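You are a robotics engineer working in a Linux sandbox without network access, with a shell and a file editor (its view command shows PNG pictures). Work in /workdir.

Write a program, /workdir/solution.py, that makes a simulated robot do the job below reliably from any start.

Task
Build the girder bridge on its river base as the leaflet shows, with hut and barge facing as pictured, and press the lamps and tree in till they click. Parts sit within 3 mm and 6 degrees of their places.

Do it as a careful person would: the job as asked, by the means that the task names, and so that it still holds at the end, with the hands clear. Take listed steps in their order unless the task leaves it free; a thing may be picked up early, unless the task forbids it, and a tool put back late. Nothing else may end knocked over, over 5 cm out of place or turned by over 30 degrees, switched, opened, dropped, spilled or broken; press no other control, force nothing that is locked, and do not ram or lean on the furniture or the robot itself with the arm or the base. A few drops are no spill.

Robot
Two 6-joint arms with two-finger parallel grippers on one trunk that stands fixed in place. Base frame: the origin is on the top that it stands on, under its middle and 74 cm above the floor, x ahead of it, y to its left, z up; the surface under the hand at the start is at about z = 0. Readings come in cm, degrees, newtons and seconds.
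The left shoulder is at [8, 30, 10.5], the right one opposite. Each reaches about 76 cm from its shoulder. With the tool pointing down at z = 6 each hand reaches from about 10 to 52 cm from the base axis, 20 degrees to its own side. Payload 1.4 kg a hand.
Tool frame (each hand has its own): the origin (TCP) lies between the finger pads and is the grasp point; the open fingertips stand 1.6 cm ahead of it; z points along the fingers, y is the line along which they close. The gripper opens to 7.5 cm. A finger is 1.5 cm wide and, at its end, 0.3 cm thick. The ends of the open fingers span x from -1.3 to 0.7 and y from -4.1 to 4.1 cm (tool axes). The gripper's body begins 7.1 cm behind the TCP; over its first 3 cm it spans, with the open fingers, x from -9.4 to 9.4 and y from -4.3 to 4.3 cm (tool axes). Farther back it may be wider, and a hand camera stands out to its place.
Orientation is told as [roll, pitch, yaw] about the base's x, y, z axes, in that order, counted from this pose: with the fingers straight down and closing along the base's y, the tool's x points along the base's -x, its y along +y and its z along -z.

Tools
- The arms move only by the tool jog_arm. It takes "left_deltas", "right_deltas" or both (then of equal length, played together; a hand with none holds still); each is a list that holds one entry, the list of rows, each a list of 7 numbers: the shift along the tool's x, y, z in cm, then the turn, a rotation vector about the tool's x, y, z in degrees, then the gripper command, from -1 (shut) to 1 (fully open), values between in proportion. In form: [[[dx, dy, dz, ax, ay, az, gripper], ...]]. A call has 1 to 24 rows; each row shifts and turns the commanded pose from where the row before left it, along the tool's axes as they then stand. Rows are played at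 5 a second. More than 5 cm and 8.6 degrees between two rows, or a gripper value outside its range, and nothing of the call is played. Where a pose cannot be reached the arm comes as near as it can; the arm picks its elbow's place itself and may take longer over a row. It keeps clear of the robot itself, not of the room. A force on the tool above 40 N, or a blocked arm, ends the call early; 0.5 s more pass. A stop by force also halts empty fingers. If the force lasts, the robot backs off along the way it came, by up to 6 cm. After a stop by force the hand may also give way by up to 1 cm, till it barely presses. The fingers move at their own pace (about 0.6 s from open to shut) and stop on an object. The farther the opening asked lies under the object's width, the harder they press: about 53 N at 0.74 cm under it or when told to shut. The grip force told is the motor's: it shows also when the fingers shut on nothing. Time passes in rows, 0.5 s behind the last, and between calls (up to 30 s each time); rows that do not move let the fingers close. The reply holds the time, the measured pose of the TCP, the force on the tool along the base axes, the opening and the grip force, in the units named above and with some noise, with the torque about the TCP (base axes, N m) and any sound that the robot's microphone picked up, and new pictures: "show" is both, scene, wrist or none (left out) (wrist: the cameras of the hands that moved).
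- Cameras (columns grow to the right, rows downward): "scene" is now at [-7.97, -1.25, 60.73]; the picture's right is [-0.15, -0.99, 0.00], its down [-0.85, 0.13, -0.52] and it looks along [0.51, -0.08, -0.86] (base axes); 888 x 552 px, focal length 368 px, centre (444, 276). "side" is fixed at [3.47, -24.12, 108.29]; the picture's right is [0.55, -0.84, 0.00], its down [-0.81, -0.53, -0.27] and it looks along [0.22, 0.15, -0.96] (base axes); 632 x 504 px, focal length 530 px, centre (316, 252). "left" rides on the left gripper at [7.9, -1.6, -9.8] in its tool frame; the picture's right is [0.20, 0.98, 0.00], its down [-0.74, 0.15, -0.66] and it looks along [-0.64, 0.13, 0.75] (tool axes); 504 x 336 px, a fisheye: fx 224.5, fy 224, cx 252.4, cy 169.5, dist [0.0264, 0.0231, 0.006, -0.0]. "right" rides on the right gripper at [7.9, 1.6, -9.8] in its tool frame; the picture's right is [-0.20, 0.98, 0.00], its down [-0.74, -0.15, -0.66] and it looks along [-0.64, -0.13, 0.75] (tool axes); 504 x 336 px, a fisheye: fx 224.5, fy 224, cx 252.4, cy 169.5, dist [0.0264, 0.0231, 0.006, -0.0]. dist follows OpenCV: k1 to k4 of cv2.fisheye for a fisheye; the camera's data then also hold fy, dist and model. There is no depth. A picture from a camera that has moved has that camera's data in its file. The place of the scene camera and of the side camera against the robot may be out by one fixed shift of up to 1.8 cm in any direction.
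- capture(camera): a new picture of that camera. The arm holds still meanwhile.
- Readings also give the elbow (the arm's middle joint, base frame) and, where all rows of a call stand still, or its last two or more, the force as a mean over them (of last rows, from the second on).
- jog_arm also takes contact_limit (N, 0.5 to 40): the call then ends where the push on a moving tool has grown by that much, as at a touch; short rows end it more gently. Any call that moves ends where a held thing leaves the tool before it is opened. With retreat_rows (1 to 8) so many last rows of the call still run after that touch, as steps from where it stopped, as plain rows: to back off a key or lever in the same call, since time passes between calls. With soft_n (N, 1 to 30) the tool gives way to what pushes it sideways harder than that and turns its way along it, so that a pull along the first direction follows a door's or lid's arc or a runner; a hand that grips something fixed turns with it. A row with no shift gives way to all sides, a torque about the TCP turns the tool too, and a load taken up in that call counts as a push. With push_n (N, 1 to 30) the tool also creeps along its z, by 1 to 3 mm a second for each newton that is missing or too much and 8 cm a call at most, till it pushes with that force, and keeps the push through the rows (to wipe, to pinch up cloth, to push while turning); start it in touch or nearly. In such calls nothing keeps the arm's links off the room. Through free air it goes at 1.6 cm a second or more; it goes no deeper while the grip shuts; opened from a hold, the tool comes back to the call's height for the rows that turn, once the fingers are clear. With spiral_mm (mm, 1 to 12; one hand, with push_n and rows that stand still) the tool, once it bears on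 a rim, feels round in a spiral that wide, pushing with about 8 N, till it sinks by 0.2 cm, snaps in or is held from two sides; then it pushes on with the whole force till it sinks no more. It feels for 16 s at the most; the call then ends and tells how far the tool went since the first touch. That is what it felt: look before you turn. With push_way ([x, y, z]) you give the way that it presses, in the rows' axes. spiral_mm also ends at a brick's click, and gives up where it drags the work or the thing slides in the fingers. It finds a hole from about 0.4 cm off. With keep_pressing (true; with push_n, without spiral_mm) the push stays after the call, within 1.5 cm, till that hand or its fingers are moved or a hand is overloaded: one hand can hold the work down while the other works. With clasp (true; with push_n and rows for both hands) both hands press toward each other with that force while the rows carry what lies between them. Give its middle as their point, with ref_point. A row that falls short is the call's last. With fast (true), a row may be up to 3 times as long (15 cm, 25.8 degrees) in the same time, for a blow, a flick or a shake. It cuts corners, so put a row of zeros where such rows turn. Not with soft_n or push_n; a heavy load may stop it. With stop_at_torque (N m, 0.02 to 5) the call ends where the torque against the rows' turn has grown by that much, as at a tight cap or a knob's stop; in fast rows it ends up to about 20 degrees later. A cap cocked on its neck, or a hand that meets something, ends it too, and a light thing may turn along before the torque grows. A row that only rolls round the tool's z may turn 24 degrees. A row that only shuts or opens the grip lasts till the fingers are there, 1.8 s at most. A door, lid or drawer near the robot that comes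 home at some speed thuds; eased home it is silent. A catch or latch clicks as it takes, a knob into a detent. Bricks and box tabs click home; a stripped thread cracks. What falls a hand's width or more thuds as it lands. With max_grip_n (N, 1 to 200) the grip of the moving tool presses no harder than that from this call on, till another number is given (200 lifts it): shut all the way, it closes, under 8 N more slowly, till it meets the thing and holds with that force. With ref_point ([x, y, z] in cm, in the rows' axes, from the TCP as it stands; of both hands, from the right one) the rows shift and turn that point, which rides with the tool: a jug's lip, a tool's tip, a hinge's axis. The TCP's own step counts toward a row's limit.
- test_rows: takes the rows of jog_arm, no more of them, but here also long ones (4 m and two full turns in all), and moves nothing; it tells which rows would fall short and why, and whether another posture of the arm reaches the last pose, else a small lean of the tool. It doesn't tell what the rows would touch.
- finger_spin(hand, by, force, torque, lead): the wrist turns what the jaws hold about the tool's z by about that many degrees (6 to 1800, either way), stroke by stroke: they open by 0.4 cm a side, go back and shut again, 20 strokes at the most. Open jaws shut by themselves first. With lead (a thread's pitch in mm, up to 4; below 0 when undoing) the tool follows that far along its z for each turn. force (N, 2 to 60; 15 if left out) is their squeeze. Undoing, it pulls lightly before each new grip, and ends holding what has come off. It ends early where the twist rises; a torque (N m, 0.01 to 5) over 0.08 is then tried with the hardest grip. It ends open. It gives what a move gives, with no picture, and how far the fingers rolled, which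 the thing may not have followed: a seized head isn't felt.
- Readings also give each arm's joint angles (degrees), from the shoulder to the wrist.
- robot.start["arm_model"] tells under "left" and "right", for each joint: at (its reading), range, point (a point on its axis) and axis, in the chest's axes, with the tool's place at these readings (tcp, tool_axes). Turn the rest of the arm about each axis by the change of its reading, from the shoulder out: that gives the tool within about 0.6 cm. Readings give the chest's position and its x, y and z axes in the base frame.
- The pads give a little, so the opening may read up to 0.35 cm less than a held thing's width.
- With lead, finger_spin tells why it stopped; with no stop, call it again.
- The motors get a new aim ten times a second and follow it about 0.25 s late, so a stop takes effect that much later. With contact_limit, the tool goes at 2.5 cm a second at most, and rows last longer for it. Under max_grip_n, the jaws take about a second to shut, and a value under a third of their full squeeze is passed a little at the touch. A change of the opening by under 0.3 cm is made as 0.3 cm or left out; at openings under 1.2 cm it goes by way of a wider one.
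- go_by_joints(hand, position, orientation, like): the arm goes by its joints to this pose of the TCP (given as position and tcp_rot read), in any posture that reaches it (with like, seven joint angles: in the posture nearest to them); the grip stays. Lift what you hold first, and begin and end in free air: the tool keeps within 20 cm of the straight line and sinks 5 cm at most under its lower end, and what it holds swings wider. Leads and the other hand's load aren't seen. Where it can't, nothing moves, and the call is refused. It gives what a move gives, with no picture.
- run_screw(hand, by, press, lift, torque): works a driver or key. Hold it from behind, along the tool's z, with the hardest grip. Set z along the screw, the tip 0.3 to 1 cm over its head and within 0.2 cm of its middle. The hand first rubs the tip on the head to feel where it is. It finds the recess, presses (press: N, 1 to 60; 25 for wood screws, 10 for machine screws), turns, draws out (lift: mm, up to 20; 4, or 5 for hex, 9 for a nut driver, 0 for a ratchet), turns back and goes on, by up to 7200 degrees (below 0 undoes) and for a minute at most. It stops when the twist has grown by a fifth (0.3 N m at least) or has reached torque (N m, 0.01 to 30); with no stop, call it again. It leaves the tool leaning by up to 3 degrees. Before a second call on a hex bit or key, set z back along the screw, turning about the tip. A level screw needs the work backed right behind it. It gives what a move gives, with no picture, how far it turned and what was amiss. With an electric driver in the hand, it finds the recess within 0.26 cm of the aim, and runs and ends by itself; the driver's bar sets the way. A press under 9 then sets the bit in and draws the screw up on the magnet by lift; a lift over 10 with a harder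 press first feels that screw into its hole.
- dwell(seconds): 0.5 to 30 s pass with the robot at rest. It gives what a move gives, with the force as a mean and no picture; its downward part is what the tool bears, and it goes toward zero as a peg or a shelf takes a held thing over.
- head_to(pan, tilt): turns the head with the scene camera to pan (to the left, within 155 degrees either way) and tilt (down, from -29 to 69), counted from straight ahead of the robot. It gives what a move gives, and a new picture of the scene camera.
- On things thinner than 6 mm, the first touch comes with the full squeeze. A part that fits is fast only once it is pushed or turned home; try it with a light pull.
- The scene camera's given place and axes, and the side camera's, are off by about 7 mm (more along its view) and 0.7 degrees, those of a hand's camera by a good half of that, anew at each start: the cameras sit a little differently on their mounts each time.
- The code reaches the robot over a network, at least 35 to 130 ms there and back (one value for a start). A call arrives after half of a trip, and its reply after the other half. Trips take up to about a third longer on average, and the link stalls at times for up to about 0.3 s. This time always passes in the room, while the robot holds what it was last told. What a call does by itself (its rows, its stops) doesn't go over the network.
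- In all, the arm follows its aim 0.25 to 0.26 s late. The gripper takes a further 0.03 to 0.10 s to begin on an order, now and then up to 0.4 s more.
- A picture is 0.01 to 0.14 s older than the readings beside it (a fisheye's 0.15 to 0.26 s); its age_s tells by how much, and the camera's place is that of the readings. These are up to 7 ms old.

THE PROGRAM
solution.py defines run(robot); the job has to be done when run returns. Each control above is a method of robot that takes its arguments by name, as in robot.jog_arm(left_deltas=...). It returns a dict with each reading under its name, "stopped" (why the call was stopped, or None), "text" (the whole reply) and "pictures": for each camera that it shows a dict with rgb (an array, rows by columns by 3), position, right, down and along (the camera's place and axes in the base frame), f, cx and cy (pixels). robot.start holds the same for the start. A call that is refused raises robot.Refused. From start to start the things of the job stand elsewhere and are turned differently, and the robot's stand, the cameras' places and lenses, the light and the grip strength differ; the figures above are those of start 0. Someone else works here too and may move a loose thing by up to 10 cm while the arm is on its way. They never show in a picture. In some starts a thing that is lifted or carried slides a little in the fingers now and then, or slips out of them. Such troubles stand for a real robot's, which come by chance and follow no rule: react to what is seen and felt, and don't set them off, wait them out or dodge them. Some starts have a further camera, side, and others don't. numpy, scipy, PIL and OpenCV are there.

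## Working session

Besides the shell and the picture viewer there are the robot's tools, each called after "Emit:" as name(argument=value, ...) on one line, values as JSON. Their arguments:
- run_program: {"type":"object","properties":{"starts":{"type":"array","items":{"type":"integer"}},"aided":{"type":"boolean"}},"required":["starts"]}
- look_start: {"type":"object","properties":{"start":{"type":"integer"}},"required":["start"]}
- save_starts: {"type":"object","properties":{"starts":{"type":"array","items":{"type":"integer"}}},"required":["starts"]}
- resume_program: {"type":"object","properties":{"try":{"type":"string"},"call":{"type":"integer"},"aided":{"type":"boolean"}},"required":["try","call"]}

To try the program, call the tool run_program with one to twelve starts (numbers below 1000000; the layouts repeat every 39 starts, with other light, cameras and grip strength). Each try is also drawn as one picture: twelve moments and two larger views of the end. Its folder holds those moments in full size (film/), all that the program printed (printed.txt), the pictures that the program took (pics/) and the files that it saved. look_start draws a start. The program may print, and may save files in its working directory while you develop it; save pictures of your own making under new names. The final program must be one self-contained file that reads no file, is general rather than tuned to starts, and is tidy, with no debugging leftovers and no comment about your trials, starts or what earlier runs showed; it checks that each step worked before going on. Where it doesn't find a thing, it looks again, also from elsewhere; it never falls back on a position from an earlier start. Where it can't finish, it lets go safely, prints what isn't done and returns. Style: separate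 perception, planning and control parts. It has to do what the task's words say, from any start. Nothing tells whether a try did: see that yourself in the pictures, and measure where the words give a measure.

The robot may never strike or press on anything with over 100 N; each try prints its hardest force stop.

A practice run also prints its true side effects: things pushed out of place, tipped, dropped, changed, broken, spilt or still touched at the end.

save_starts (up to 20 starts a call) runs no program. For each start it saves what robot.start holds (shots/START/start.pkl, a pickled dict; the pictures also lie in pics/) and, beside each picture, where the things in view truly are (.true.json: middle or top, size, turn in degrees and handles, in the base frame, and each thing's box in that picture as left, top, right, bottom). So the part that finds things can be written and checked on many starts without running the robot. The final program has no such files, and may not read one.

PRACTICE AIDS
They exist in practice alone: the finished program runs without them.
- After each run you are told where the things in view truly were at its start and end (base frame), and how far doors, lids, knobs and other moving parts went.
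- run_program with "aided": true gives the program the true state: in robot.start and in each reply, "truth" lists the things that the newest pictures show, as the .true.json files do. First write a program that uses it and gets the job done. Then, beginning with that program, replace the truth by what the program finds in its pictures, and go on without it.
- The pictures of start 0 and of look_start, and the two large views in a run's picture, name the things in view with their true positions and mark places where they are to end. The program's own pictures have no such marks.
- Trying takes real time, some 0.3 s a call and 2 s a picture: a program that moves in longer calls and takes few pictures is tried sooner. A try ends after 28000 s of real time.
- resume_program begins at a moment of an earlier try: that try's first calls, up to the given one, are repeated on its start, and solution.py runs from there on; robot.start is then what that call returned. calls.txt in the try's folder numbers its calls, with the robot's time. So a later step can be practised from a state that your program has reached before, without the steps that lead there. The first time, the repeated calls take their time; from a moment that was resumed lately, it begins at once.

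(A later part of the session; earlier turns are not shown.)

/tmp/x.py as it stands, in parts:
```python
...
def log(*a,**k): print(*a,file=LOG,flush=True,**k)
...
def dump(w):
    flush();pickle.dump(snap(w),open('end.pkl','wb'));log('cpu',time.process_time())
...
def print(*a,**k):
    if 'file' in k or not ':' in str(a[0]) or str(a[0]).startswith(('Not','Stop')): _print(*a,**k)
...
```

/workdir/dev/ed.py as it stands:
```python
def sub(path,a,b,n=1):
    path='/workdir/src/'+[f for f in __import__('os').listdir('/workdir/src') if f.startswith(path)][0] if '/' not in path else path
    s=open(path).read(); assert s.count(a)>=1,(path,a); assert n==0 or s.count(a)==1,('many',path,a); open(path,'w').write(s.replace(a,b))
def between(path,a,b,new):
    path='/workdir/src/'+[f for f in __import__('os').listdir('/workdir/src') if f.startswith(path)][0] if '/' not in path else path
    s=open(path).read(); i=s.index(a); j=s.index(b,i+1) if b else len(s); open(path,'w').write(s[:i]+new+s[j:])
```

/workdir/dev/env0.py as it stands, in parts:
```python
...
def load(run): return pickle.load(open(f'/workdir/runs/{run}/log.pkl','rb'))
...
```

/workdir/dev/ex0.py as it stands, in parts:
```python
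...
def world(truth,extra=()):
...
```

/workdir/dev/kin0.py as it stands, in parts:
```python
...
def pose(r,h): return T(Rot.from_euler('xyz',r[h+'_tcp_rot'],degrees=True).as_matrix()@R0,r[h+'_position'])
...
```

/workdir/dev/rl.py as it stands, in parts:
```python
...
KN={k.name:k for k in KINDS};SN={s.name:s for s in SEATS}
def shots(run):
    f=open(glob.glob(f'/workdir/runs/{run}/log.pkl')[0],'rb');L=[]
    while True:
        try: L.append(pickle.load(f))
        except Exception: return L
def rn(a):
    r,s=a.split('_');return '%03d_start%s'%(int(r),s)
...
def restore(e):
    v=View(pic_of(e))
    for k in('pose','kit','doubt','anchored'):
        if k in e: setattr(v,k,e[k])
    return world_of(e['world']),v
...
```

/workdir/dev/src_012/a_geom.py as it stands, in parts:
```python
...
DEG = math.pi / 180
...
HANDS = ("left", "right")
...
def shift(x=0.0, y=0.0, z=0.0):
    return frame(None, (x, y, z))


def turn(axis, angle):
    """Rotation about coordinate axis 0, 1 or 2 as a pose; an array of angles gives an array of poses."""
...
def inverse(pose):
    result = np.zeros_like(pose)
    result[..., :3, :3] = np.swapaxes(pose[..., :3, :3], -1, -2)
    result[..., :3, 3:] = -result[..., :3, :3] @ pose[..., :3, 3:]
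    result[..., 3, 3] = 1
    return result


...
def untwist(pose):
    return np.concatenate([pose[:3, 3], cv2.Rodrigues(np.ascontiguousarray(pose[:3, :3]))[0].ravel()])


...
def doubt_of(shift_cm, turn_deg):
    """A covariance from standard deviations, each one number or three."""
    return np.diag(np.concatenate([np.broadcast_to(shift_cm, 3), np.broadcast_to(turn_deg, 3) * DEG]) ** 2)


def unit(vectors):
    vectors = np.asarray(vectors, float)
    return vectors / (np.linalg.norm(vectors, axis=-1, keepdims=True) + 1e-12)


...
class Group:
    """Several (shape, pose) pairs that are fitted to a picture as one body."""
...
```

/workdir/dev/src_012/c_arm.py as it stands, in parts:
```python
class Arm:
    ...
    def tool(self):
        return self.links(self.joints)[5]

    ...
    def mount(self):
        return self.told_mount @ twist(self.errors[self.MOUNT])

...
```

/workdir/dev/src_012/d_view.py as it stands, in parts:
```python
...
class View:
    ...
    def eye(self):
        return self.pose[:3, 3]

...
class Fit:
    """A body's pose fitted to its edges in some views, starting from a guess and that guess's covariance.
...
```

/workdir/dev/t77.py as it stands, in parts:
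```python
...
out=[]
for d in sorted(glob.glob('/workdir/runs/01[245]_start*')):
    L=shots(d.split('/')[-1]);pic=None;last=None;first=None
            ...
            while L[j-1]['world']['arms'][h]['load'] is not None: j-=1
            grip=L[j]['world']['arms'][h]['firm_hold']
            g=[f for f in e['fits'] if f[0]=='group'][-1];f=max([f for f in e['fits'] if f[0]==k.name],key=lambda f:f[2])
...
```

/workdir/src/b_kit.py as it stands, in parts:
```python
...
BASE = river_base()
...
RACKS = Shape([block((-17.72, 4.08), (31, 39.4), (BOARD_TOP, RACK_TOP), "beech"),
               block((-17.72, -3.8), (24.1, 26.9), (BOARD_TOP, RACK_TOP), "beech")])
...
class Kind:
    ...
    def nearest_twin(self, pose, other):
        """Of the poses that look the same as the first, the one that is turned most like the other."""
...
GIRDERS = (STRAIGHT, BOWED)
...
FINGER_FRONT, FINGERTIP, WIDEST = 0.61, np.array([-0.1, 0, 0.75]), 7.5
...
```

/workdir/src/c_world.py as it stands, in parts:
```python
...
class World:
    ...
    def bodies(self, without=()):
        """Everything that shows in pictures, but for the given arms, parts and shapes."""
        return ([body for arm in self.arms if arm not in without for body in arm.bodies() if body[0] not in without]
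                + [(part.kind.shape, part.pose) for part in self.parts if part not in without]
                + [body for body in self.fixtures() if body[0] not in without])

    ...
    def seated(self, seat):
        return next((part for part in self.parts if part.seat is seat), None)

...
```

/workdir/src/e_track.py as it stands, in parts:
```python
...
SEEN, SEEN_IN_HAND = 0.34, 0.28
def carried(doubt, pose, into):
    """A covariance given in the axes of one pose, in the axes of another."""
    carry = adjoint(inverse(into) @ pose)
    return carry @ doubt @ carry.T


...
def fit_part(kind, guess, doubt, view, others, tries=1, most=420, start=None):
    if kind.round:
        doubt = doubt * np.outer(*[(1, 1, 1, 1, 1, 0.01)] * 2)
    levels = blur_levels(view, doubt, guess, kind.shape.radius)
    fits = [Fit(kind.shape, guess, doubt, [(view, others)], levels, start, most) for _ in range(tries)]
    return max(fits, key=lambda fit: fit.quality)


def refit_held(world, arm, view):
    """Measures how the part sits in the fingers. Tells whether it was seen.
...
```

```bash
cd /workdir/dev && cat > t80.py <<'EOF'
"""list adopted slides"""
from rl import *
np.set_printoptions(precision=1,suppress=True,linewidth=200)
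for d in sorted(glob.glob('/workdir/runs/01[245]_start*')):
    L=shots(d.split('/')[-1]);prev={}
    for i,e in enumerate(L):
        if not e['hand']: continue
        h=HANDS.index(e['hand']);a=e['world']['arms'][h]
        if a['load'] is None: prev.pop(h,None);continue
        if h in prev:
            j,f=prev[h];m=a['firm_hold']@inverse(f)
            if np.abs(m-np.eye(4)).max()>1e-6:
                k=e['world']['parts'][a['load']][0];t=untwist(inverse(shift(*FINGERTIP))@m@shift(*FINGERTIP))/[.1,.1,.1,DEG,DEG,DEG]
                q=[x[2] for x in L[j]['fits'] if x[0]==k]
                print(d.split('/')[-1],j,k,t,'q %.2f -> %.2f'%(q[0],max(q)))
        prev[h]=(i,a['firm_hold'])
EOF
python t80.py; cat ms.py pd.py
```

```text
012_start42 38 footing [ 0.4  1.1 -0.3 10.8 -0.  -0.3] q 0.42 -> 0.58
012_start42 69 pier [ 2.7  0.  10.   0.4 -0.1  0.2] q 0.27 -> 0.62
012_start50 144 straight girder [-1.5 -0.1  3.  -0.3  1.9 -0.1] q 0.40 -> 0.53
012_start88 48 deck [-20.1   0.2  -0.7  -0.5   0.2   0.1] q 0.32 -> 0.47
012_start92 103 straight girder [-1.7  0.5 -1.7 -0.1  0.8  0.1] q 0.21 -> 0.39
012_start92 120 straight girder [-4.   0.1  2.   0.4  1.3 -0.2] q 0.47 -> 0.58
012_start99 79 abutment [-2.8 -0.4 16.6  0.   0.  -0.1] q 0.15 -> 0.43
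012_start99 147 straight girder [-1.2 -0.3 -1.5  0.2 -0.9 -0.3] q 0.35 -> 0.45
012_start99 268 straight girder [-0.1  0.2  0.2 -0.6  3.6 -0.1] q 0.36 -> 0.42
012_start99 342 tree [-2.   0.6  0.2  0.8  9.2 -0.9] q 0.25 -> 0.30
012_start99 359 tree [ -1.6   0.3   2.3  -0.6 -10.2   0.6] q 0.30 -> 0.40
012_start99 395 tree [-0.3 -0.   1.4  0.3 -4.1 -0.4] q 0.25 -> 0.33
012_start99 402 tree [ 7.3 -0.5  2.2  0.4 -2.9 -0.7] q 0.24 -> 0.59
014_start139 59 footing [-4.1  0.3 -7.3  1.4  2.6 -1.4] q 0.33 -> 0.59
014_start141 119 deck [-1.9  1.1 -0.8 10.4 -0.2 -0.2] q 0.19 -> 0.40
014_start142 206 bowed girder [ 0.6  0.1  1.  -0.2  1.3  0.1] q 0.30 -> 0.38
014_start145 237 straight girder [-0.7 -0.  -6.4 -0.4  2.9 -0.9] q 0.37 -> 0.51
014_start147 97 pier [ 1.5 -0.4 -0.8 10.2 -0.  -0.6] q 0.41 -> 0.64
015_start157 131 straight girder [ 0.5 -0.   1.1  0.   0.4  0.1] q 0.42 -> 0.48
015_start157 140 straight girder [-0.1 -0.1  1.2 -0.1  0.4  0.3] q 0.49 -> 0.54
015_start160 256 barge [-6.5 -0.2  4.7  0.7 -1.7  0.1] q 0.42 -> 0.51
015_start164 115 deck [ 5.3  0.9 -2.   5.7 19.   3.7] q 0.36 -> 0.53
015_start168 143 straight girder [-0.2  0.1 -0.8 -0.5 -0.9 -1. ] q 0.41 -> 0.48
015_start168 168 straight girder [-1.1  0.1  2.1 -0.2  1.6  0.8] q 0.40 -> 0.49
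015_start171 259 lamp [ 2.6 -0.3 -3.  -0.7  0.  -0.6] q 0.39 -> 0.45
015_start171 349 tree [ 2.7  0.  -2.1  0.5 -0.2  0.4] q 0.37 -> 0.42
015_start172 85 pier [ -1.9  -0.   -2.2  16.   -4.3 -10.7] q 0.14 -> 0.51
015_start175 130 deck [  0.8  -0.    1.7   0.1 -20.   -0.2] q 0.31 -> 0.64
015_start175 181 straight girder [-0.4 -0.2  0.7 -0.4  0.2  0.4] q 0.43 -> 0.49
015_start175 201 bowed girder [ 0.7 -0.3 -3.8 -0.4 -1.1  0.3] q 0.34 -> 0.44
015_start189 149 straight girder [ 2.  -0.9 -1.8  1.7  1.5 -0.4] q 0.55 -> 0.61
015_start189 151 straight girder [-1.7  0.7  2.3 -1.7 -1.4  0.7] q 0.48 -> 0.57
015_start190 111 deck [-5.2  0.  -0.7 -0.   0.2 -3.1] q 0.30 -> 0.40
015_start190 136 straight girder [ 0.3  0.4 -2.9 -0.8 -0.7  0.1] q 0.49 -> 0.54
015_start190 160 straight girder [-0.5  0.3 -1.   0.7  1.   0.3] q 0.39 -> 0.44
015_start191 41 abutment [ 3.3 -0.1  8.  -0.2 -2.6 -0.1] q 0.25 -> 0.34
015_start191 144 straight girder [ 0.4  0.5 -1.3 -0.9 -0.9 -0.9] q 0.42 -> 0.48
015_start191 168 straight girder [-2.   0.2  2.5  0.1 -5.6 -0.1] q 0.47 -> 0.66
015_start191 197 bowed girder [ 3.5  0.2 -4.   0.8  1.3  0.3] q 0.39 -> 0.48
"""compact insertion trace: ms.py RUN START t0 t1"""
import sys,re
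t=0;t0,t1=map(float,sys.argv[3:5]);pic=None;F=''
for l in open('/workdir/runs/%s_start%s/log.txt'%tuple(sys.argv[1:3])):
    m=re.match(r'\s+([\d.]+) [lr] .*F (\[.*?\]) gap ([\d.]+)(.*)',l)
    if m: t=float(m[1]);F=','.join('%d'%float(x) for x in m[2][1:-1].split())+' g'+m[3]+m[4][:30]
    if not t0<=t<=t1: continue
    f=lambda s:','.join('%.1f'%float(x) for x in s.split())
    if 'picture' in l: pic=l.split()[1]
    elif 'fit group' in l: g=re.search(r'q([\d.]+).*\[(.*)\]',l)
    elif 'fit land' in l: la=re.search(r'q([\d.]+)',l)[1][1:]
    elif 'fit' in l and 'misfit' not in l: h=re.search(r'q([\d.]+).*\[(.*)\]',l)
    elif 'misfit' in l:
        a,b,c=re.findall(r'\[(.*?)\]',l)
        if len(sys.argv)>5 or float(a.split()[1])<8.6: print(pic,'d',f(b),'r',f(c),'F',F,'L'+la,'H'+h[1][1:],f(h[2]),'G'+g[1][1:],f(' '.join(g[2].split()[:3])))
    elif 'PLAN' in l or 'SETB' in l or 'SEATED' in l: print('%.0f'%t,l.strip()[:110])
"""condensed events: only seats with setbacks"""
import sys,re
for a in sys.argv[2:]:
    L=[l.strip() for l in open('/workdir/runs/%s_start%s/log.txt'%(sys.argv[1],a)) if l.startswith('PLAN') or 'SETBACK' in l];print('==',a)
    out=[]
    for i,l in enumerate(L):
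        if l.startswith('PLAN') and all(x.startswith('PLAN') for x in L[max(i-1,0):i+2]): continue
        if 'left the fingers' in l and 'forced' in L[i-1]: continue
        l=re.sub(r'\[(.*?)\]',lambda m:'[%s]'%','.join('%.0f'%float(x) for x in m[1].split()),l) if 'PLAN' in l or 'forced' in l else l
        l=re.sub(r' girder|the |SETBACK ','',l).replace('straight','str').replace('PLAN ','\n');l=re.sub(r'\b(\w+) \1\b',r'\1',l);l=re.sub(r'\(t(\d+) w([\d.]+)\)',r'\1/\2',l);l=re.sub(r'forced drop \w+','DROP',l)
        out.append(l[:150] if l[0]=='\n' else '!'+l[:44])
    print(*out)
```

```bash
cd /workdir/dev && cat > t81.py <<'EOF'
from rl import *
np.set_printoptions(precision=1,suppress=True,linewidth=200)
C='12_50:144 12_92:103,120 12_99:147 14_142:206 14_145:237 15_160:256 15_168:168 15_171:259,349 15_175:201 15_189:149 15_190:111,136 15_191:41,168,197'
for a in C.split():
    r,I=a.split(':');L=shots(rn(r))
    for i in I.split(','):
        e=L[int(i)];w,v=restore(e);arm=w.arms[HANDS.index(e['hand'])];part=arm.load;guess=arm.tool@arm.firm_hold;bodies=w.bodies([part])
        def fit(slide,lat,sink,swing,tries):
            doubt=(carried(doubt_of((slide,lat,slide),swing),arm.tool@shift(*FINGERTIP),guess)+carried(doubt_of((0,0,sink),0),np.eye(4),guess))
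            f=fit_part(part.kind,guess,doubt,v,bodies,tries);m=inverse(arm.tool)@f.pose@inverse(arm.firm_hold)
            return '%.2f %s'%(f.quality,untwist(inverse(shift(*FINGERTIP))@m@shift(*FINGERTIP))/[.1,.1,.1,DEG,DEG,DEG])
        print(r,i,part.kind.name[:6],'down',(-arm.tool[2,:3]).round(1),'|',fit(.1,.05,0,(1,2,1),4),'|',fit(.1,.12,0,(2,2,2),4),'|',fit(.4,.05,0,(1,9,1),4))
EOF
python t81.py; python ms.py 015 171 1380 1950 | cut -c1-150 | head -70
```

```text
12_50 144 straig down [ 0.5 -0.   0.9] | 0.40 [-0.2 -0.5  0.6 -0.1  0.2  0.3] | 0.41 [-0.1 -0.6  0.4 -0.1  0.   0.9] | 0.50 [-1.5 -0.1  3.  -0.3  1.9 -0.1]
12_92 103 straig down [0.5 0.  0.9] | 0.21 [-0.2  0.4  0.1  0.1 -0.2  0.4] | 0.25 [-0.   0.7 -0.  -0.9 -0.2  0.9] | 0.28 [-2.9  0.3  0.3 -0.   0.5  0.2]
12_92 120 straig down [0.3 0.2 0.9] | 0.47 [-2.3  0.4 -0.8  0.   0.1 -0.7] | 0.48 [-2.1  0.5 -1.   0.5 -0.2 -0.9] | 0.59 [-4.   0.1  2.   0.4  1.4 -0.2]
12_99 147 straig down [ 0.5 -0.   0.9] | 0.36 [ 1.1 -0.5  0.4  0.8 -0.7  0.3] | 0.42 [ 1.  -0.5  0.6  1.8 -0.1  0.4] | 0.34 [ 1.5 -0.3 -0.3  0.5 -1.4  0. ]
14_142 206 bowed  down [ 0.5 -0.1  0.9] | 0.29 [ 0.3 -0.   0.4 -0.4  1.9  0.1] | 0.30 [ 0.3 -0.   0.4 -0.8  1.9  0.1] | 0.39 [-0.1  0.1  0.2 -0.1  2.6  0.1]
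14_145 237 straig down [-0.  0.  1.] | 0.38 [-0.8  0.2 -0.3 -0.6 -0.8 -1.8] | 0.35 [-0.9 -0.3 -0.3 -1.4 -0.8 -2.2] | 0.49 [-6.9  0.5  3.7 -0.9 -1.4 -1.8]
15_160 256 barge down [ 0.6 -0.   0.8] | 0.47 [-5.6 -0.2  3.  -0.5 -2.1 -0.5] | 0.46 [-5.4 -0.4  2.6 -1.5 -2.1 -1. ] | 0.51 [-6.5 -0.2  4.7  0.7 -1.7  0.1]
15_168 168 straig down [ 0.3 -0.1  0.9] | 0.41 [-0.1 -0.2  0.3 -0.3  0.4  0.8] | 0.41 [-0.  -0.2  0.2 -0.7  0.1  1. ] | 0.49 [-1.1  0.1  2.1 -0.2  1.6  0.8]
15_171 259 lamp down [-0.6  0.   0.8] | 0.39 [ 0.5  0.1 -0.3 -0.1  0.2 -0.1] | 0.39 [ 0.5  0.2 -0.3 -0.2  0.2 -0.2] | 0.45 [ 2.4 -0.2 -2.7 -0.6  0.  -0.5]
15_171 349 tree down [-0.7 -0.   0.7] | 0.40 [ 1.8  0.3 -0.9  0.7  0.1  0.6] | 0.40 [ 1.7  0.3 -0.8  0.8  0.1  0.7] | 0.43 [ 2.6  0.1 -2.1  0.5 -0.2  0.4]
15_175 201 bowed  down [0.3 0.  0.9] | 0.34 [ 0.5  0.1 -0.9 -0.1  0.4  0.1] | 0.34 [ 0.5  0.1 -0.9 -0.1  0.4  0.1] | 0.43 [ 0.9 -0.4 -4.3 -0.4 -1.1  0.3]
15_189 149 straig down [0.2 0.1 1. ] | 0.56 [ 1.3 -0.8 -0.7  1.6  1.  -0.3] | 0.62 [ 1.9 -0.7 -0.3  2.1  2.2 -0.7] | 0.62 [ 2.1 -0.5  0.6  1.9  3.1 -0.8]
15_190 111 deck down [0. 0. 1.] | 0.31 [ 1.2 -0.4 -0.2  0.2  0.2 -3.1] | 0.30 [ 1.1 -0.6 -0.1  0.  -0.  -3.4] | 0.39 [-5.7 -0.1 -0.1 -0.1 -0.1 -3.2]
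15_190 136 straig down [ 0.2 -0.1  1. ] | 0.49 [-0.2  0.5 -0.6 -0.4 -0.1  0.4] | 0.51 [-0.2  1.  -0.7 -0.8 -0.2 -0.2] | 0.54 [ 0.3  0.4 -3.  -0.8 -0.7  0.2]
15_191 41 abutme down [0.5 0.  0.9] | 0.26 [ 3.1 -0.4  6.5  0.3  2.5 -0.1] | 0.26 [ 2.8 -0.3  6.7  0.2  2.3 -0.1] | 0.33 [ 3.2 -0.1  8.  -0.1 -2.6 -0. ]
15_191 168 straig down [-0.6 -0.   0.8] | 0.47 [-0.7 -0.2  0.1  0.  -2.8 -0.2] | 0.46 [-0.6 -0.2  0.1 -0.  -2.6 -0.3] | 0.65 [ 0.3 -0.1  0.8 -0.  -7.8  0. ]
15_191 197 bowed  down [ 0.6 -0.   0.8] | 0.40 [ 1.3 -0.2 -1.5  0.7  0.3  0. ] | 0.40 [ 1.3 -0.3 -1.4  1.   0.3  0.1] | 0.48 [ 3.5  0.1 -4.   0.9  1.3  0.3]
1386 SETBACK the lamp is not where it was
1400 PLAN right lamp lamp [-15.9  25.5   4.6] t1 3.7 l(t39 w1.4) l(t40 w1.4) t=1400
259 d -0.0,0.4,4.9 r 0.2,0.4,0.0 F -1,1,3 g1.25 L.53 H.45 -0.1,0.0,3.9,0.9,0.1,-0.0 G.48 -0.0,0.1,0.0
261 d -0.1,0.0,5.0 r -0.2,1.4,-0.0 F -2,1,6 g1.25 L.52 H.42 0.1,0.1,1.7,0.5,-0.1,-0.0 G.44 -0.1,-0.0,0.1
274 d 0.0,0.5,4.8 r 0.3,2.0,0.0 F -1,1,4 g1.25 L.52 H.45 -0.1,0.1,-0.5,-0.3,-0.0,0.0 G.45 -0.1,-0.0,0.0
1479 SETBACK the lamp does not go in
1483 PLAN right lamp lamp [ -4.8 -11.   11. ] t0 8.3 held l(t40 w1.4) t=1483
280 d 0.1,0.4,5.1 r -0.6,1.7,-0.0 F -3,-1,6 g1.25 L.54 H.45 -0.0,0.1,0.2,-0.1,0.0,0.0 G.46 -0.1,-0.1,0.2
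282 d 0.1,0.3,4.8 r -0.3,1.0,-0.0 F -3,0,6 g1.25 L.54 H.47 -0.0,0.1,-0.3,-0.3,0.0,0.0 G.46 -0.1,-0.0,0.1
287 d 0.1,0.2,4.8 r -0.2,2.1,-0.0 F -1,0,5 g1.25 L.55 H.45 -0.0,0.2,-0.2,-0.3,-0.0,0.0 G.47 -0.0,0.1,-0.0
1540 SETBACK the lamp does not go in
1544 PLAN right lamp lamp [ -5.  -11.1  10.7] t0 12.3 held l(t40 w1.4) t=1544
299 d 0.1,0.5,4.8 r -0.6,1.3,-0.0 F -3,0,6 g1.25 L.50 H.45 -0.0,0.1,-0.3,-0.4,-0.0,0.0 G.42 -0.1,-0.1,0.1
302 d 0.2,-0.1,4.7 r 0.3,1.4,0.0 F -2,-1,6 g1.25 L.52 H.45 -0.0,0.3,-0.2,-0.2,-0.1,0.0 G.43 -0.1,-0.1,0.1
312 d 0.1,0.5,4.7 r -0.1,1.9,0.0 F -2,3,4 g1.25 L.49 H.41 -0.0,0.1,-0.6,-0.5,-0.1,0.0 G.43 -0.1,0.0,0.1
1599 SETBACK the lamp does not go in
1642 PLAN right lamp lamp [-29.9   2.7   0.5] t92 12.8 l(t2 w1.4) l*(t66 w1.4) r*(t44 w0.8) r(t10 w0.8) t=1642
1665 SETBACK the lamp is not where it was
1678 PLAN right lamp lamp [-30.    2.6   0.5] t93 12.8 l(t3 w1.4) l*(t63 w1.4) r*(t38 w0.8) r(t10 w0.8) t=1678
333 d 0.8,0.1,0.5 r -0.1,0.6,0.0 F 3,2,6 g0.67 L.62 H.60 -0.3,-0.0,-0.3,0.0,0.2,0.0 G.61 0.1,-0.0,0.1
334 d 0.3,-0.1,0.5 r -0.1,0.1,0.0 F -1,-2,5 g0.67 L.62 H.62 0.2,-0.1,-0.2,-0.1,-0.1,0.0 G.59 0.1,-0.0,0.1
1786 PLAN tree tree [20.9 27.5  4.3] t0 2.1 l(t40 w3.2) l(t40 w3.2) t=1787
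348 d 0.5,0.4,2.0 r -0.5,0.6,-0.0 F 0,-1,3 g2.78 L.48 H.43 -0.7,-0.4,3.0,-0.8,-0.0,-0.0 G.36 -0.2,0.1,0.1
349 d 0.2,0.4,3.6 r 0.5,1.1,-0.0 F 0,-4,5 g2.78 L.48 H.42 -0.5,-0.3,3.3,-0.6,-0.2,-0.0 G.33 -0.1,-0.1,0.0
351 d 0.4,0.6,3.4 r -0.1,0.7,-0.0 F 0,-1,5 g2.78 L.49 H.42 0.3,-0.1,-0.1,-0.1,-0.6,-0.0 G.32 -0.1,-0.0,0.0
352 d 0.5,0.6,3.4 r -0.2,1.1,0.0 F -3,3,6 g2.78 L.47 H.44 -0.1,-0.2,-0.1,-0.2,0.2,-0.0 G.32 -0.1,-0.0,0.1
364 d 0.2,0.8,5.6 r 0.3,1.4,0.0 F 0,1,1 g2.78 L.50 H.44 0.3,-0.1,0.4,0.1,-0.6,-0.0 G.40 -0.2,0.1,0.0
1899 SETBACK the tree does not go in
1903 PLAN tree tree [ -4.6 -16.6  11.3] t1 5.1 held l(t41 w3.0) t=1903
374 d 1.0,0.7,3.4 r 0.3,0.5,0.0 F -3,2,4 g2.78 L.47 H.42 0.8,0.0,0.0,0.0,-1.6,-0.0 G.39 -0.4,-0.2,0.6
375 d 1.1,0.8,3.2 r -0.2,0.7,-0.0 F -4,3,5 g2.78 L.47 H.44 0.8,0.2,-0.3,0.1,-1.7,0.0 G.37 -0.4,0.0,0.1
```

```bash
cd /workdir/dev && cat t78.py; python t78.py | tail -12; grep -n "^def unit\|^def doubt_of\|^def distance" -A4 ../src/*.py; grep -n "^FINGERTIP\|^GIRDERS\|depth" ../src/b_kit.py ../src/c_arm.py; cat ed.py sim0.py | head -40
```

```text
from rl import *
O=pickle.load(open('fin.pkl','rb'))
def rel(o,P): k=KN[o['kind']];return untwist(inverse(k.nearest_twin(o['target'],P))@P)/[.1,.1,.1,DEG,DEG,DEG]
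for kind in KN:
  for name,sel in (('mid',lambda x:abs(x)<1),('2',lambda x:1<=abs(x)<3),('end',lambda x:abs(x)>=3)):
    S=[o for o in O if o['kind']==kind and '*' not in o['plan'] and sel(apply(inverse(o['grip']),FINGERTIP)[0]*('gird' in kind))]
    if len(S)<3: continue
    print(kind,name,len(S))
    for n,f in (('fit ',lambda o:o['fit']),('grip',lambda o:o['tool']@o['grip'])):
        a=np.array([rel(o,f(o)) for o in S]);print('   ',n,'rms',np.sqrt((a**2).mean(0)).round(2),'p90',np.percentile(abs(a),90,axis=0).round(1),'max',abs(a).max(0).round(1))
bowed girder mid 46
    fit  rms [0.98 0.42 1.67 0.62 0.89 0.33] p90 [1.7 0.6 2.  0.9 1.7 0.6] max [3.2 1.2 5.4 2.  2.5 0.8]
    grip rms [1.56 0.35 1.88 0.49 0.99 0.23] p90 [1.2 0.6 2.5 0.7 1.2 0.3] max [9.6 0.8 7.9 1.5 3.9 0.7]
barge mid 22
    fit  rms [0.67 0.69 0.57 1.   0.44 0.49] p90 [1.1 1.  0.8 1.8 0.6 0.6] max [1.9 1.8 1.7 2.8 1.3 1.9]
    grip rms [0.63 1.6  0.56 0.73 0.52 0.46] p90 [1.  1.4 0.9 1.1 0.8 0.7] max [1.4 6.  1.3 1.7 1.2 1.3]
hut mid 21
    fit  rms [0.54 0.66 0.33 0.5  0.37 0.25] p90 [1.  0.8 0.5 0.9 0.5 0.4] max [1.2 2.3 1.  1.2 1.  0.6]
    grip rms [0.58 0.91 0.85 0.59 0.44 0.39] p90 [0.8 1.3 1.3 0.8 0.7 0.7] max [1.5 2.1 1.6 1.5 1.  0.9]
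tree mid 20
    fit  rms [2.15 0.69 3.06 0.43 1.39 0.  ] p90 [1.5 0.5 3.9 0.7 1.9 0. ] max [8.3 2.8 5.6 1.2 3.7 0. ]
    grip rms [1.41 0.79 2.18 1.19 1.51 0.  ] p90 [2.3 1.2 3.2 2.3 2.4 0. ] max [2.9 1.8 4.2 2.9 3.6 0. ]
../src/a_geom.py:92:def doubt_of(shift_cm, turn_deg):
../src/a_geom.py-93-    """A covariance from standard deviations, each one number or three."""
../src/a_geom.py-94-    return np.diag(np.concatenate([np.broadcast_to(shift_cm, 3), np.broadcast_to(turn_deg, 3) * DEG]) ** 2)
../src/a_geom.py-95-
../src/a_geom.py-96-
../src/a_geom.py:97:def unit(vectors):
../src/a_geom.py-98-    vectors = np.asarray(vectors, float)
../src/a_geom.py-99-    return vectors / (np.linalg.norm(vectors, axis=-1, keepdims=True) + 1e-12)
../src/a_geom.py-100-
../src/a_geom.py-101-
../src/a_geom.py:102:def distance(first, second):
../src/a_geom.py-103-    return np.linalg.norm(np.subtract(first, second), axis=-1)
../src/a_geom.py-104-
../src/a_geom.py-105-
../src/a_geom.py-106-def lattice(*axes):
../src/b_kit.py:103:    def __init__(self, name, shape, turns, grips, depth=SOCKET, lift=2.0, other_looks=()):
../src/b_kit.py:105:        self.name, self.shape, self.grips, self.depth, self.round = name, shape, grips, depth, turns > 2
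../src/b_kit.py:215:GIRDERS = (STRAIGHT, BOWED)
def sub(path,a,b,n=1):
    path='/workdir/src/'+[f for f in __import__('os').listdir('/workdir/src') if f.startswith(path)][0] if '/' not in path else path
    s=open(path).read(); assert s.count(a)>=1,(path,a); assert n==0 or s.count(a)==1,('many',path,a); open(path,'w').write(s.replace(a,b))
def between(path,a,b,new):
    path='/workdir/src/'+[f for f in __import__('os').listdir('/workdir/src') if f.startswith(path)][0] if '/' not in path else path
    s=open(path).read(); i=s.index(a); j=s.index(b,i+1) if b else len(s); open(path,'w').write(s[:i]+new+s[j:])
"""offline worlds from truth"""
from env import *
import surv
kits=pickle.load(open('/workdir/dev/kits.pkl','rb'))
NAME={'pier footing':FOOTING,'stone abutment':ABUTMENT,'brick pier':PIER,'track deck':DECK,'straight girder':STRAIGHT,'bowed girder':BOWED,'lineside hut':HUT}
MOUNTS={'left':twist([7.864,-1.629,-9.799,-0.599,-0.488,1.304]),'right':twist([7.875,1.64,-9.734,-0.515,-0.633,1.69])}
TILT=[]
def part_(k,P,s):
    p=Part(k,P);p.sure=True;p.slack=s;return p
def truth_world(s):
    S=inverse(kits[s]['K']);w=World([Arm(h,MOUNTS[h]) for h in HANDS]);w.stand=S;w.wary=False
    for a in w.arms: a.stand=S;a.joints=np.radians([75*a.side,-10,80,70,0,0])
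    for t in surv.things(s):
        k=NAME.get(t['name'])
        if k is None or 'girder' in t['name']: continue
        c=apply(S,t['centre']);r=min(k.rests,key=lambda r:abs(math.acos(np.clip(r[2,2],-1,1))-t['tilt']*DEG))
        P=turn(2,t['yaw']*DEG)@r;P[:3,3]+=c-apply(P,k.shape.centre);P=k.settled(P);P=k.settled(shift(*(c-apply(P,k.shape.centre)))@P);TILT.append((s,k.name,t['tilt'],round(math.acos(np.clip(P[2,2],-1,1))/DEG)));w.parts.append(part_(k,P,.2))
    for k,P in zip((STRAIGHT,BOWED,STRAIGHT,STRAIGHT,BOWED,STRAIGHT),RACK_SLOTS): w.parts.append(part_(k,P,.1))
    for P in HOLDER_HOLES[:2]: w.parts.append(part_(LAMP,P,.1))
    return w
def describe(ch):
    return ' '.join('%s%s(t%.0f w%.1f)'%(s.arm.hand[0],'*' if s.in_air else '',math.degrees(math.acos(-s.tool[2,2]*.999999)),s.width) for s in ch if s)
def plan_path(w,arm,goal,gap):
    arm.gap=gap;p=Way(w,arm,goal).shortest(1);return p and np.array([arm.joints,*p])
```

```bash
cd /workdir/dev && cat > e1.py <<'EOF'
from ed import *
between('e_','def refit_held','def misfit','''def refit_held(world, arm, view):
    """Measures how the part sits in the fingers. Tells whether it was seen.

    It is taken to have slid only if that suits the picture clearly better. The more is asked, the larger the slide
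    is and the less a picture tells of it: along the line of sight, or of a girder, which is seen edge on.
    """
    part, guess, bodies = arm.load, arm.tool @ arm.firm_hold, world.bodies([arm.load])
    girder, sight = part.kind in GIRDERS, FINGERTIP - arm.mount[:3, 3]
    tip = arm.tool @ shift(*FINGERTIP) @ turn(1, math.atan2(sight[0], sight[2]))  # z along the line of sight

    def fit(across, along, sink, swing, tries, start=None):
        doubt = doubt_of((across, 0.05, along), swing) * np.diag([1, 0.2, 1, 0.15, 1, 0.15] if girder else [1] * 6)
        doubt = carried(doubt, tip, guess) + carried(doubt_of((0, 0, sink), 0), np.eye(4), guess)
        return fit_part(part.kind, guess, doubt, view, bodies, tries, start=start)

    best = fit(0.1, 0.04, 0, (1, 2, 1), 1, arm.tool @ arm.hold)
    for margin, *freedom in ((0.05, 0.12, 0.05, 0.4, (1, 3, 1), 2), (0.08, 0.4, 0.3, 0, (1, 9, 1), 2),
                             (0.12, 1.0, 1.0, 0, (1, 22, 1), 5), (0.12, 0.4, 0.3, 0, 11, 3)):
        if best.quality < part.clarity - margin:
            slid = fit(*freedom)
            way = unit((inverse(tip) @ slid.pose @ inverse(guess) @ tip)[:3, 3])
            gain = 0.15 if abs(way[2]) > 0.92 else 0.12 if girder else margin
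            if slid.quality > best.quality + gain and slid.lit_quality > SEEN + 0.6 * margin:
                best, arm.firm_hold = slid, inverse(arm.tool) @ slid.pose
    if best.lit_quality < SEEN_IN_HAND:
        return False
    part.pose, part.clarity, arm.hold = best.pose, max(best.quality, 0.5), inverse(arm.tool) @ best.pose
    return True


def seat_offset(world, seat, pose, view):
    """How what carries a part in this pose, in a seat, slot or hole, lies against the plan in this view.

    If the parts right under a seat don't show well, all that has been built so far serves instead.
    """
    hosts = [world.seated(host) for host in seat.hosts] if seat else []
    ground = BASE if pose[1, 3] < BASE.high[1] else RACKS
    built = [BASE, *(part for part in world.parts if part.seat)]
    guess = view.kit @ pose
    doubt = carried(view.doubt, view.pose, guess) + doubt_of((0.08, 0.08, 0.03), (0.2, 0.2, 0.8))
    for things in (hosts, built) if hosts else ([ground],):
        members = [(thing, np.eye(4)) if thing is ground else (thing.kind.shape, thing.pose) for thing in things]
        carriers = Group([(shape, inverse(pose) @ place) for shape, place in members])
        fit = Fit(carriers, guess, doubt, [(view, world.bodies(things))], (1.5, 1, 1))
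        if fit.support > 40 and fit.lit_quality > (0.26 if fit.support > 300 else 0.42):
            return fit.pose @ inverse(pose)
    return view.kit


''')
EOF
cp -r ../src ../src_bak015 && python e1.py && cat env.py mk.sh && grep -n "FINGERTIP" ../src/*.py | head -3 && grep -n "def bodies" -A14 ../src/c_world.py && grep -n "class Group" -A32 ../src/a_geom.py
```

```text
import sys,glob;sys.path[:0]=['/workdir/dev','/workdir']
for f in sorted(glob.glob('/workdir/src/*.py')): exec(compile(open(f).read(),f,'exec'))
import pickle,time,kin0
from sheet import sheet,lab
np.set_printoptions(precision=3,suppress=True,linewidth=200,legacy='1.25')
def load(run): return pickle.load(open(f'/workdir/runs/{run}/log.pkl','rb'))
def wire(im,v,bodies,z=1,col=(0,255,255),off=(0,0)):
    for S,P in bodies:
        E=apply(P,S.edges[:,:1]+(S.edges[:,1:]-S.edges[:,:1])*np.linspace(0,1,6)[:,None]);ok=((E-v.eye)@v.pose[:3,2]>.5).all(1)
        cv2.polylines(im,list(np.round(((v.project(E[ok])-off+.5)*z-.5)*16).astype(np.int32)),False,col,1,cv2.LINE_AA,4)
    return im
#!/bin/bash
cd /workdir; python - src/*.py "$@" <<'P'
import sys,ast
s='\n\n\n'.join(open(f).read().strip('\n') for f in sys.argv[1:])+'\n';ast.parse(s);open('solution.py','w').write(s)
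P
wc -l solution.py
../src/b_kit.py:253:FINGER_FRONT, FINGERTIP, WIDEST = 0.61, np.array([-0.1, 0, 0.75]), 7.5
../src/c_arm.py:111:            return apply(self.told_tool(angles), [self.hold[:3, 3] if self.load else FINGERTIP]).swapaxes(-1, -2)
../src/e_track.py:122:    girder, sight = part.kind in GIRDERS, FINGERTIP - arm.mount[:3, 3]
47:    def bodies(self, without=()):
48-        """Everything that shows in pictures, but for the given arms, parts and shapes."""
49-        return ([body for arm in self.arms if arm not in without for body in arm.bodies() if body[0] not in without]
50-                + [(part.kind.shape, part.pose) for part in self.parts if part not in without]
51-                + [body for body in self.fixtures() if body[0] not in without])
52-
53-    def obstacles(self, without=(), parked=False):
54-        """Everything that an arm can run into, as (shape, pose, padding), with the arms as they are or parked."""
55-        return ([(*body, 0.0) for body in self.fixtures() + [(self.LOW_AIR, np.eye(4))] * self.wary if body[0] not in without]
56-                + [(*body, 0.5) for arm in self.arms if arm not in without
57-                   for body in arm.bodies(arm.parked if parked else None)]
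58-                + [(part.kind.shape, part.pose, part.slack) for part in self.parts if part not in without])
59-
60-    def loose(self, kind=None):
61-        return [part for part in self.parts if part.sure and part.seat is None and kind in (None, part.kind)]
187:class Group:
188-    """Several (shape, pose) pairs that are fitted to a picture as one body."""
189-
190-    def __init__(self, members):
191-        self.members = members
192-        self.edges = np.vstack([apply(pose, shape.edges) for shape, pose in members])
193-        self.edge_normals = np.vstack([shape.edge_normals @ pose[:3, :3].T for shape, pose in members])
194-
195-    def bodies(self, pose):
196-        return [(shape, pose @ place) for shape, place in self.members]
197-
198-
199-def skin(shape, spacing):
200-    """Points all over the faces of a shape's boxes."""
201-    points = []
202-    for low, high in shape.boxes:
203-        grid = lattice(*(np.linspace(a, b, int((b - a) / spacing) + 2) for a, b in zip(low, high)))
204-        points.append(grid[((grid == low) | (grid == high)).any(axis=1)])
205-    return np.vstack(points)
206-
207-
208-def pierce(solid, eye, rays):
209-    """Inverse distances at which rays (3 x n) cross the solid's planes, split into entering and leaving ones."""
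210-    offset = solid.planes[:, :3] @ eye + solid.planes[:, 3] + 1e-9
211-    nearness = (solid.planes[:, :3] / -offset[:, None]).astype(np.float32) @ rays
212-    front = offset > 0
213-    return front, nearness[front], nearness[~front]
214-
215-
216-def cast(bodies, eye, rays):
217-    """Follows unit rays into (shape, pose) pairs: inverse distance, body, paint and normal of what is hit."""
218-    count = len(rays)
219-    nearness, normal = np.zeros(count, np.float32), np.zeros((count, 3), np.float32)
```

```bash
cd /workdir/dev && python - <<'EOF'
from ed import *
sub('e_','''        doubt = doubt_of((across, 0.05, along), swing) * np.diag([1, 0.2, 1, 0.15, 1, 0.15] if girder else [1] * 6)
''','''        doubt = doubt_of((across, 0.05 * loose, along), (wobble * loose, swing, wobble * loose))
''')
sub('e_','def fit(across, along, sink, swing, tries, start=None):','def fit(across, along, sink, swing, wobble, tries, start=None):')
sub('e_','''    tip = arm.tool @ shift(*FINGERTIP) @ turn(1, math.atan2(sight[0], sight[2]))  # z along the line of sight
''','''    tip = arm.tool @ shift(*FINGERTIP) @ turn(1, math.atan2(sight[0], sight[2]))  # z along the line of sight
    loose = 0.4 if girder else 1.0
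''')
sub('e_','''    best = fit(0.1, 0.04, 0, (1, 2, 1), 1, arm.tool @ arm.hold)
    for margin, *freedom in ((0.05, 0.12, 0.05, 0.4, (1, 3, 1), 2), (0.08, 0.4, 0.3, 0, (1, 9, 1), 2),
                             (0.12, 1.0, 1.0, 0, (1, 22, 1), 5), (0.12, 0.4, 0.3, 0, 11, 3)):''','''    best = fit(0.1, 0.04, 0, 2, 1, 1, arm.tool @ arm.hold)
    for margin, *freedom in ((0.05, 0.12, 0.05, 0.4, 3, 1, 2), (0.08, 0.4, 0.3, 0, 9, 1, 2),
                             (0.12, 1.0, 1.0, 0, 22, 1, 5), (0.12, 0.4, 0.3, 0, 12, 10, 4)):''')
EOF
cat > t82.py <<'EOF'
"""replay holds with the current refit_held"""
from rl import *
O=[o for o in pickle.load(open('fin.pkl','rb')) if o['run'][:3] in('015','014')]
runs=sorted({o['run'] for o in O})[int(sys.argv[1])::2];out=[]
for r in runs:
    L=shots(r)
    for o in O:
        if o['run']!=r: continue
        h=HANDS.index(o['hand']);I=[i for i in range(o['j'],o['pic']+1) if L[i]['hand']==o['hand']];I=sorted(set(I[:2]+I[-3:]));hold=firm=o['grip'];cl=.62;ok=[]
        for i in I:
            w,v=restore(L[i]);a=w.arms[h];a.hold,a.firm_hold,a.load.clarity=hold,firm,cl
            ok.append(refit_held(w,a,v));hold,firm,cl=a.hold,a.firm_hold,a.load.clarity
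        o['new']=a.tool@hold;o['ok']=ok;o['nf']=firm;out.append(o)
pickle.dump(out,open('fin%s.pkl'%sys.argv[1],'wb'))
EOF
cat > t83.py <<'EOF'
from rl import *
O=pickle.load(open('fin0.pkl','rb'))+pickle.load(open('fin1.pkl','rb'))
def rel(o,P): k=KN[o['kind']];return untwist(inverse(k.nearest_twin(o['target'],P))@P)/[.1,.1,.1,DEG,DEG,DEG]
for kind in KN:
    S=[o for o in O if o['kind']==kind];print(kind,len(S))
    for n,f in (('fit ',lambda o:o['fit']),('new ',lambda o:o['new'])):
        a=np.array([rel(o,f(o)) for o in S]);print('   ',n,'rms',np.sqrt((a**2).mean(0)).round(2),'max',abs(a).max(0).round(1))
for o in O:
    if not all(o['ok']) or np.abs(rel(o,o['new'])-rel(o,o['fit'])).max()>1.8: print(o['run'],o['kind'],o['j'],o['pic'],np.array(o['ok'])*1,rel(o,o['fit']).round(1),rel(o,o['new']).round(1))
EOF
export OMP_NUM_THREADS=1; time (python t82.py 0 & python t82.py 1; wait); python t83.py
```

```text
footing 36
    fit  rms [0.42 0.47 0.69 1.57 0.36 0.39] max [1.4 1.6 3.6 9.4 1.1 2.2]
    new  rms [0.38 0.54 0.41 0.25 0.3  0.17] max [0.7 2.1 0.9 0.6 0.8 0.4]
abutment 36
    fit  rms [0.52 0.37 0.37 0.18 0.25 0.24] max [1.3 1.2 0.7 0.5 0.6 0.8]
    new  rms [0.46 0.41 0.34 0.18 0.24 0.22] max [1.1 1.1 0.7 0.4 0.6 0.6]
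pier 36
    fit  rms [0.36 0.45 0.39 0.3  0.6  0.43] max [0.7 1.  1.1 0.8 1.7 1.3]
    new  rms [0.35 0.62 0.35 0.37 0.54 0.44] max [0.8 1.7 0.8 0.9 2.  1.6]
deck 54
    fit  rms [0.39 0.3  0.39 0.24 0.29 0.23] max [1.2 0.7 1.2 0.7 0.8 0.9]
    new  rms [0.42 0.3  0.48 0.27 0.33 0.24] max [1.2 0.7 2.1 0.7 0.9 0.9]
straight girder 68
    fit  rms [0.74 0.34 1.29 0.43 0.82 0.33] max [2.3 1.1 3.9 1.4 3.1 1. ]
    new  rms [0.68 0.27 1.26 0.46 0.68 0.31] max [2.  0.8 4.4 2.2 2.1 0.9]
bowed girder 32
    fit  rms [0.99 0.32 1.92 0.49 0.95 0.31] max [3.2 0.8 5.4 1.2 2.5 0.8]
    new  rms [1.81 0.22 1.52 0.44 1.02 0.28] max [9.2 0.5 4.9 1.5 3.8 0.9]
barge 13
    fit  rms [0.76 0.68 0.59 0.8  0.51 0.32] max [1.9 1.8 1.7 2.  1.3 0.6]
    new  rms [0.49 0.69 0.42 0.81 0.44 0.29] max [1.1 1.8 0.7 2.  0.9 0.7]
hut 12
    fit  rms [0.57 0.75 0.35 0.46 0.31 0.28] max [1.2 2.3 1.  0.9 0.8 0.6]
    new  rms [0.53 0.78 0.52 0.45 0.2  0.25] max [1.1 1.4 1.1 1.  0.4 0.5]
lamp 1
    fit  rms [0.84 0.18 1.81 0.45 0.67 0.  ] max [0.8 0.2 1.8 0.4 0.7 0. ]
    new  rms [0.82 0.17 1.77 0.44 0.64 0.  ] max [0.8 0.2 1.8 0.4 0.6 0. ]
tree 11
    fit  rms [1.33 0.37 3.04 0.33 1.07 0.  ] max [3.7 0.9 4.  0.9 1.9 0. ]
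    new  rms [1.41 0.32 2.71 0.2  1.04 0.  ] max [3.9 0.8 4.1 0.3 1.8 0. ]
014_start142 bowed girder 203 207 [1 1 1 1 1] [-0.7 -0.8  1.6 -1.  -0.3 -0.3] [-2.2 -0.4  1.5 -0.5 -2.9 -0.2]
014_start145 footing 79 84 [1 1 1 1 1] [-1.4  1.6  3.6  9.4  1.1 -2.2] [ 0.  -1.3  0.3 -0.5  0.1  0.1]
015_start171 straight girder 121 130 [1 1 1 1 1] [ 0.1 -0.4  2.1  0.1  0.9 -0.1] [ 0.4 -0.8  0.1 -0.8  0.1 -0.3]
015_start171 bowed girder 201 206 [1 1 1 1 1] [ 0.2  0.4  2.2  0.7 -0.9 -0.7] [ 1.1  0.3  0.  -0.  -0.  -0.9]
015_start175 straight girder 169 174 [1 1 1 1 1] [ 1.6  0.1 -2.4  1.3 -3.1  0.7] [ 0.1  0.1 -0.1  0.6 -0.4  0.1]
015_start175 bowed girder 200 206 [1 1 1 1 1] [-2.   0.5  2.6 -0.6  1.8  0.5] [ 1.1  0.3 -0.4 -1.5  1.   0.1]
015_start175 tree 268 275 [1 1 1 1 1] [-0.7  0.4  3.9  0.9 -1.9  0. ] [-1.1 -0.1  1.3  0.2  0.2 -0. ]
015_start182 pier 74 77 [1 1 1 1] [-0.5  1.   1.1  0.4  0.3  0.5] [-0.  -1.7 -0.6 -0.7  0.1  0.3]
015_start190 straight girder 132 139 [1 1 1 1 1] [-1.5  0.1  1.9  0.5  1.5 -0.3] [-0.7 -0.4 -0.7 -0.9  2.  -0.5]
014_start144 straight girder 160 165 [1 1 1 1 1] [-1.4 -0.2 -1.1  0.  -0.7  0.3] [-0.1 -0.   1.  -0.1 -0.3  0.1]
015_start160 straight girder 185 190 [1 1 1 1 0] [-2.1  0.4  3.5  0.6  2.9  0.6] [-0.1  0.7  2.9  2.2  1.7  0.5]
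015_start160 bowed girder 227 251 [1 1 1 1 1] [-1.9  0.4  0.8  1.   2.5  0.8] [-0.6  0.2  0.7  0.3  0.5  0.6]
015_start168 straight girder 141 171 [1 1 1 1 1] [-0.9 -0.6  0.4 -0.1  1.2  0.4] [ 0.3 -0.2  2.2  0.3  2.1  0.3]
015_start172 barge 187 192 [1 1 1 1 1] [-0.1 -0.5  1.7 -0.3 -1.3  0.3] [ 1.1 -0.1  0.1 -0.   0.9  0.2]
015_start191 bowed girder 194 292 [1 1 1 1 1] [ 3.2 -0.5  5.4 -0.3 -2.3 -0.4] [ 9.2 -0.4  4.9  0.5 -3.8  0.4]
real	3m36.350s
user	6m31.043s
sys	0m3.056s
```

```bash
cd /workdir/dev && grep -n "^SOCKET\|SOCKET =\|SOCKET,.*=" ../src/b_kit.py | head -3; cat > t84.py <<'EOF'
import re,glob
R=[]
for d in sorted(glob.glob('/workdir/runs/01[0-9]_start*/log.txt')):
    kind=None;seq=[]
    for l in open(d):
        if l.startswith('PLAN'):
            if seq: R.append((d.split('/')[-2][1:].replace('start',''),kind,seq))
            seq=[];kind='lamp' if 'lamp lamp' in l else 'tree' if 'tree tree' in l else None
        if not kind: continue
        m=re.match(r'\s+([\d.]+) [lr] .*F \[(.*?)\] gap',l)
        if m:
            F=float(m[2].split()[2])
            if 'push_n' in l: seq.append('P')
            if 'snap' in l: seq.append('!')
        if 'misfit' in l:
            a=[float(x) for x in re.findall(r'\[(.*?)\]',l)[0].split()]
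            if a[1]<8.3: seq.append('%.1f/%.0f'%(a[1],F))
    if seq: R.append((d.split('/')[-2][1:].replace('start',''),kind,seq))
for k in('lamp','tree'): print(k,' | '.join(r[0]+' '+' '.join(r[2]) for r in R if r[1]==k and r[0][:2] in('14','15')))
EOF
python t84.py
```

```text
26:BOARD_TOP, RACK_TOP, BASE_TOP, SOCKET, PIN = 0.92, 1.73, 2.65, 0.8, 0.7
103:    def __init__(self, name, shape, turns, grips, depth=SOCKET, lift=2.0, other_looks=()):
lamp 14_145 1.5/8 P ! | 14_145 2.2/6 2.0/9 P ! | 15_157 0.8/9 P ! | 15_157 1.9/4 P ! | 15_160 -0.1/5 P ! | 15_160 5.1/14 -0.2/5 P P -1.1/2 ! | 15_164 1.0/6 P ! | 15_164 1.8/8 P ! | 15_168 0.1/6 P ! | 15_168 0.8/3 P ! | 15_171 -0.3/9 P ! | 15_171 4.9/3 5.0/6 4.8/4 | 15_171 5.0/6 4.8/6 4.8/5 | 15_171 4.8/6 4.7/6 4.7/4 | 15_171 0.5/6 0.5/5 P ! | 15_172 1.3/10 P ! | 15_172 1.2/7 P ! | 15_175 -0.2/6 P ! | 15_175 1.0/3 P ! | 15_179 1.1/7 P ! | 15_179 1.1/4 P ! | 15_182 2.2/11 P ! | 15_182 0.9/6 P ! | 15_189 0.9/6 P ! | 15_189 1.8/5 P ! | 15_190 1.1/7 P ! | 15_190 2.3/5 2.4/9 P !
tree 14_145 3.5/4 3.7/5 3.5/4 3.4/7 3.4/3 3.2/6 P P P ! | 15_157 3.4/3 P ! | 15_160 7.4/1 4.4/3 3.3/-1 P ! | 15_164 2.6/5 P ! | 15_168 3.0/6 P ! | 15_171 1.9/3 3.6/5 3.3/5 3.4/6 5.6/1 | 15_171 3.4/4 3.2/5 P ! | 15_172 2.6/7 P ! | 15_175 7.0/21 1.7/6 P ! | 15_179 4.1/7 4.0/6 P ! | 15_182 1.6/8 P ! | 15_190 1.2/5 1.2/6 P !
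```

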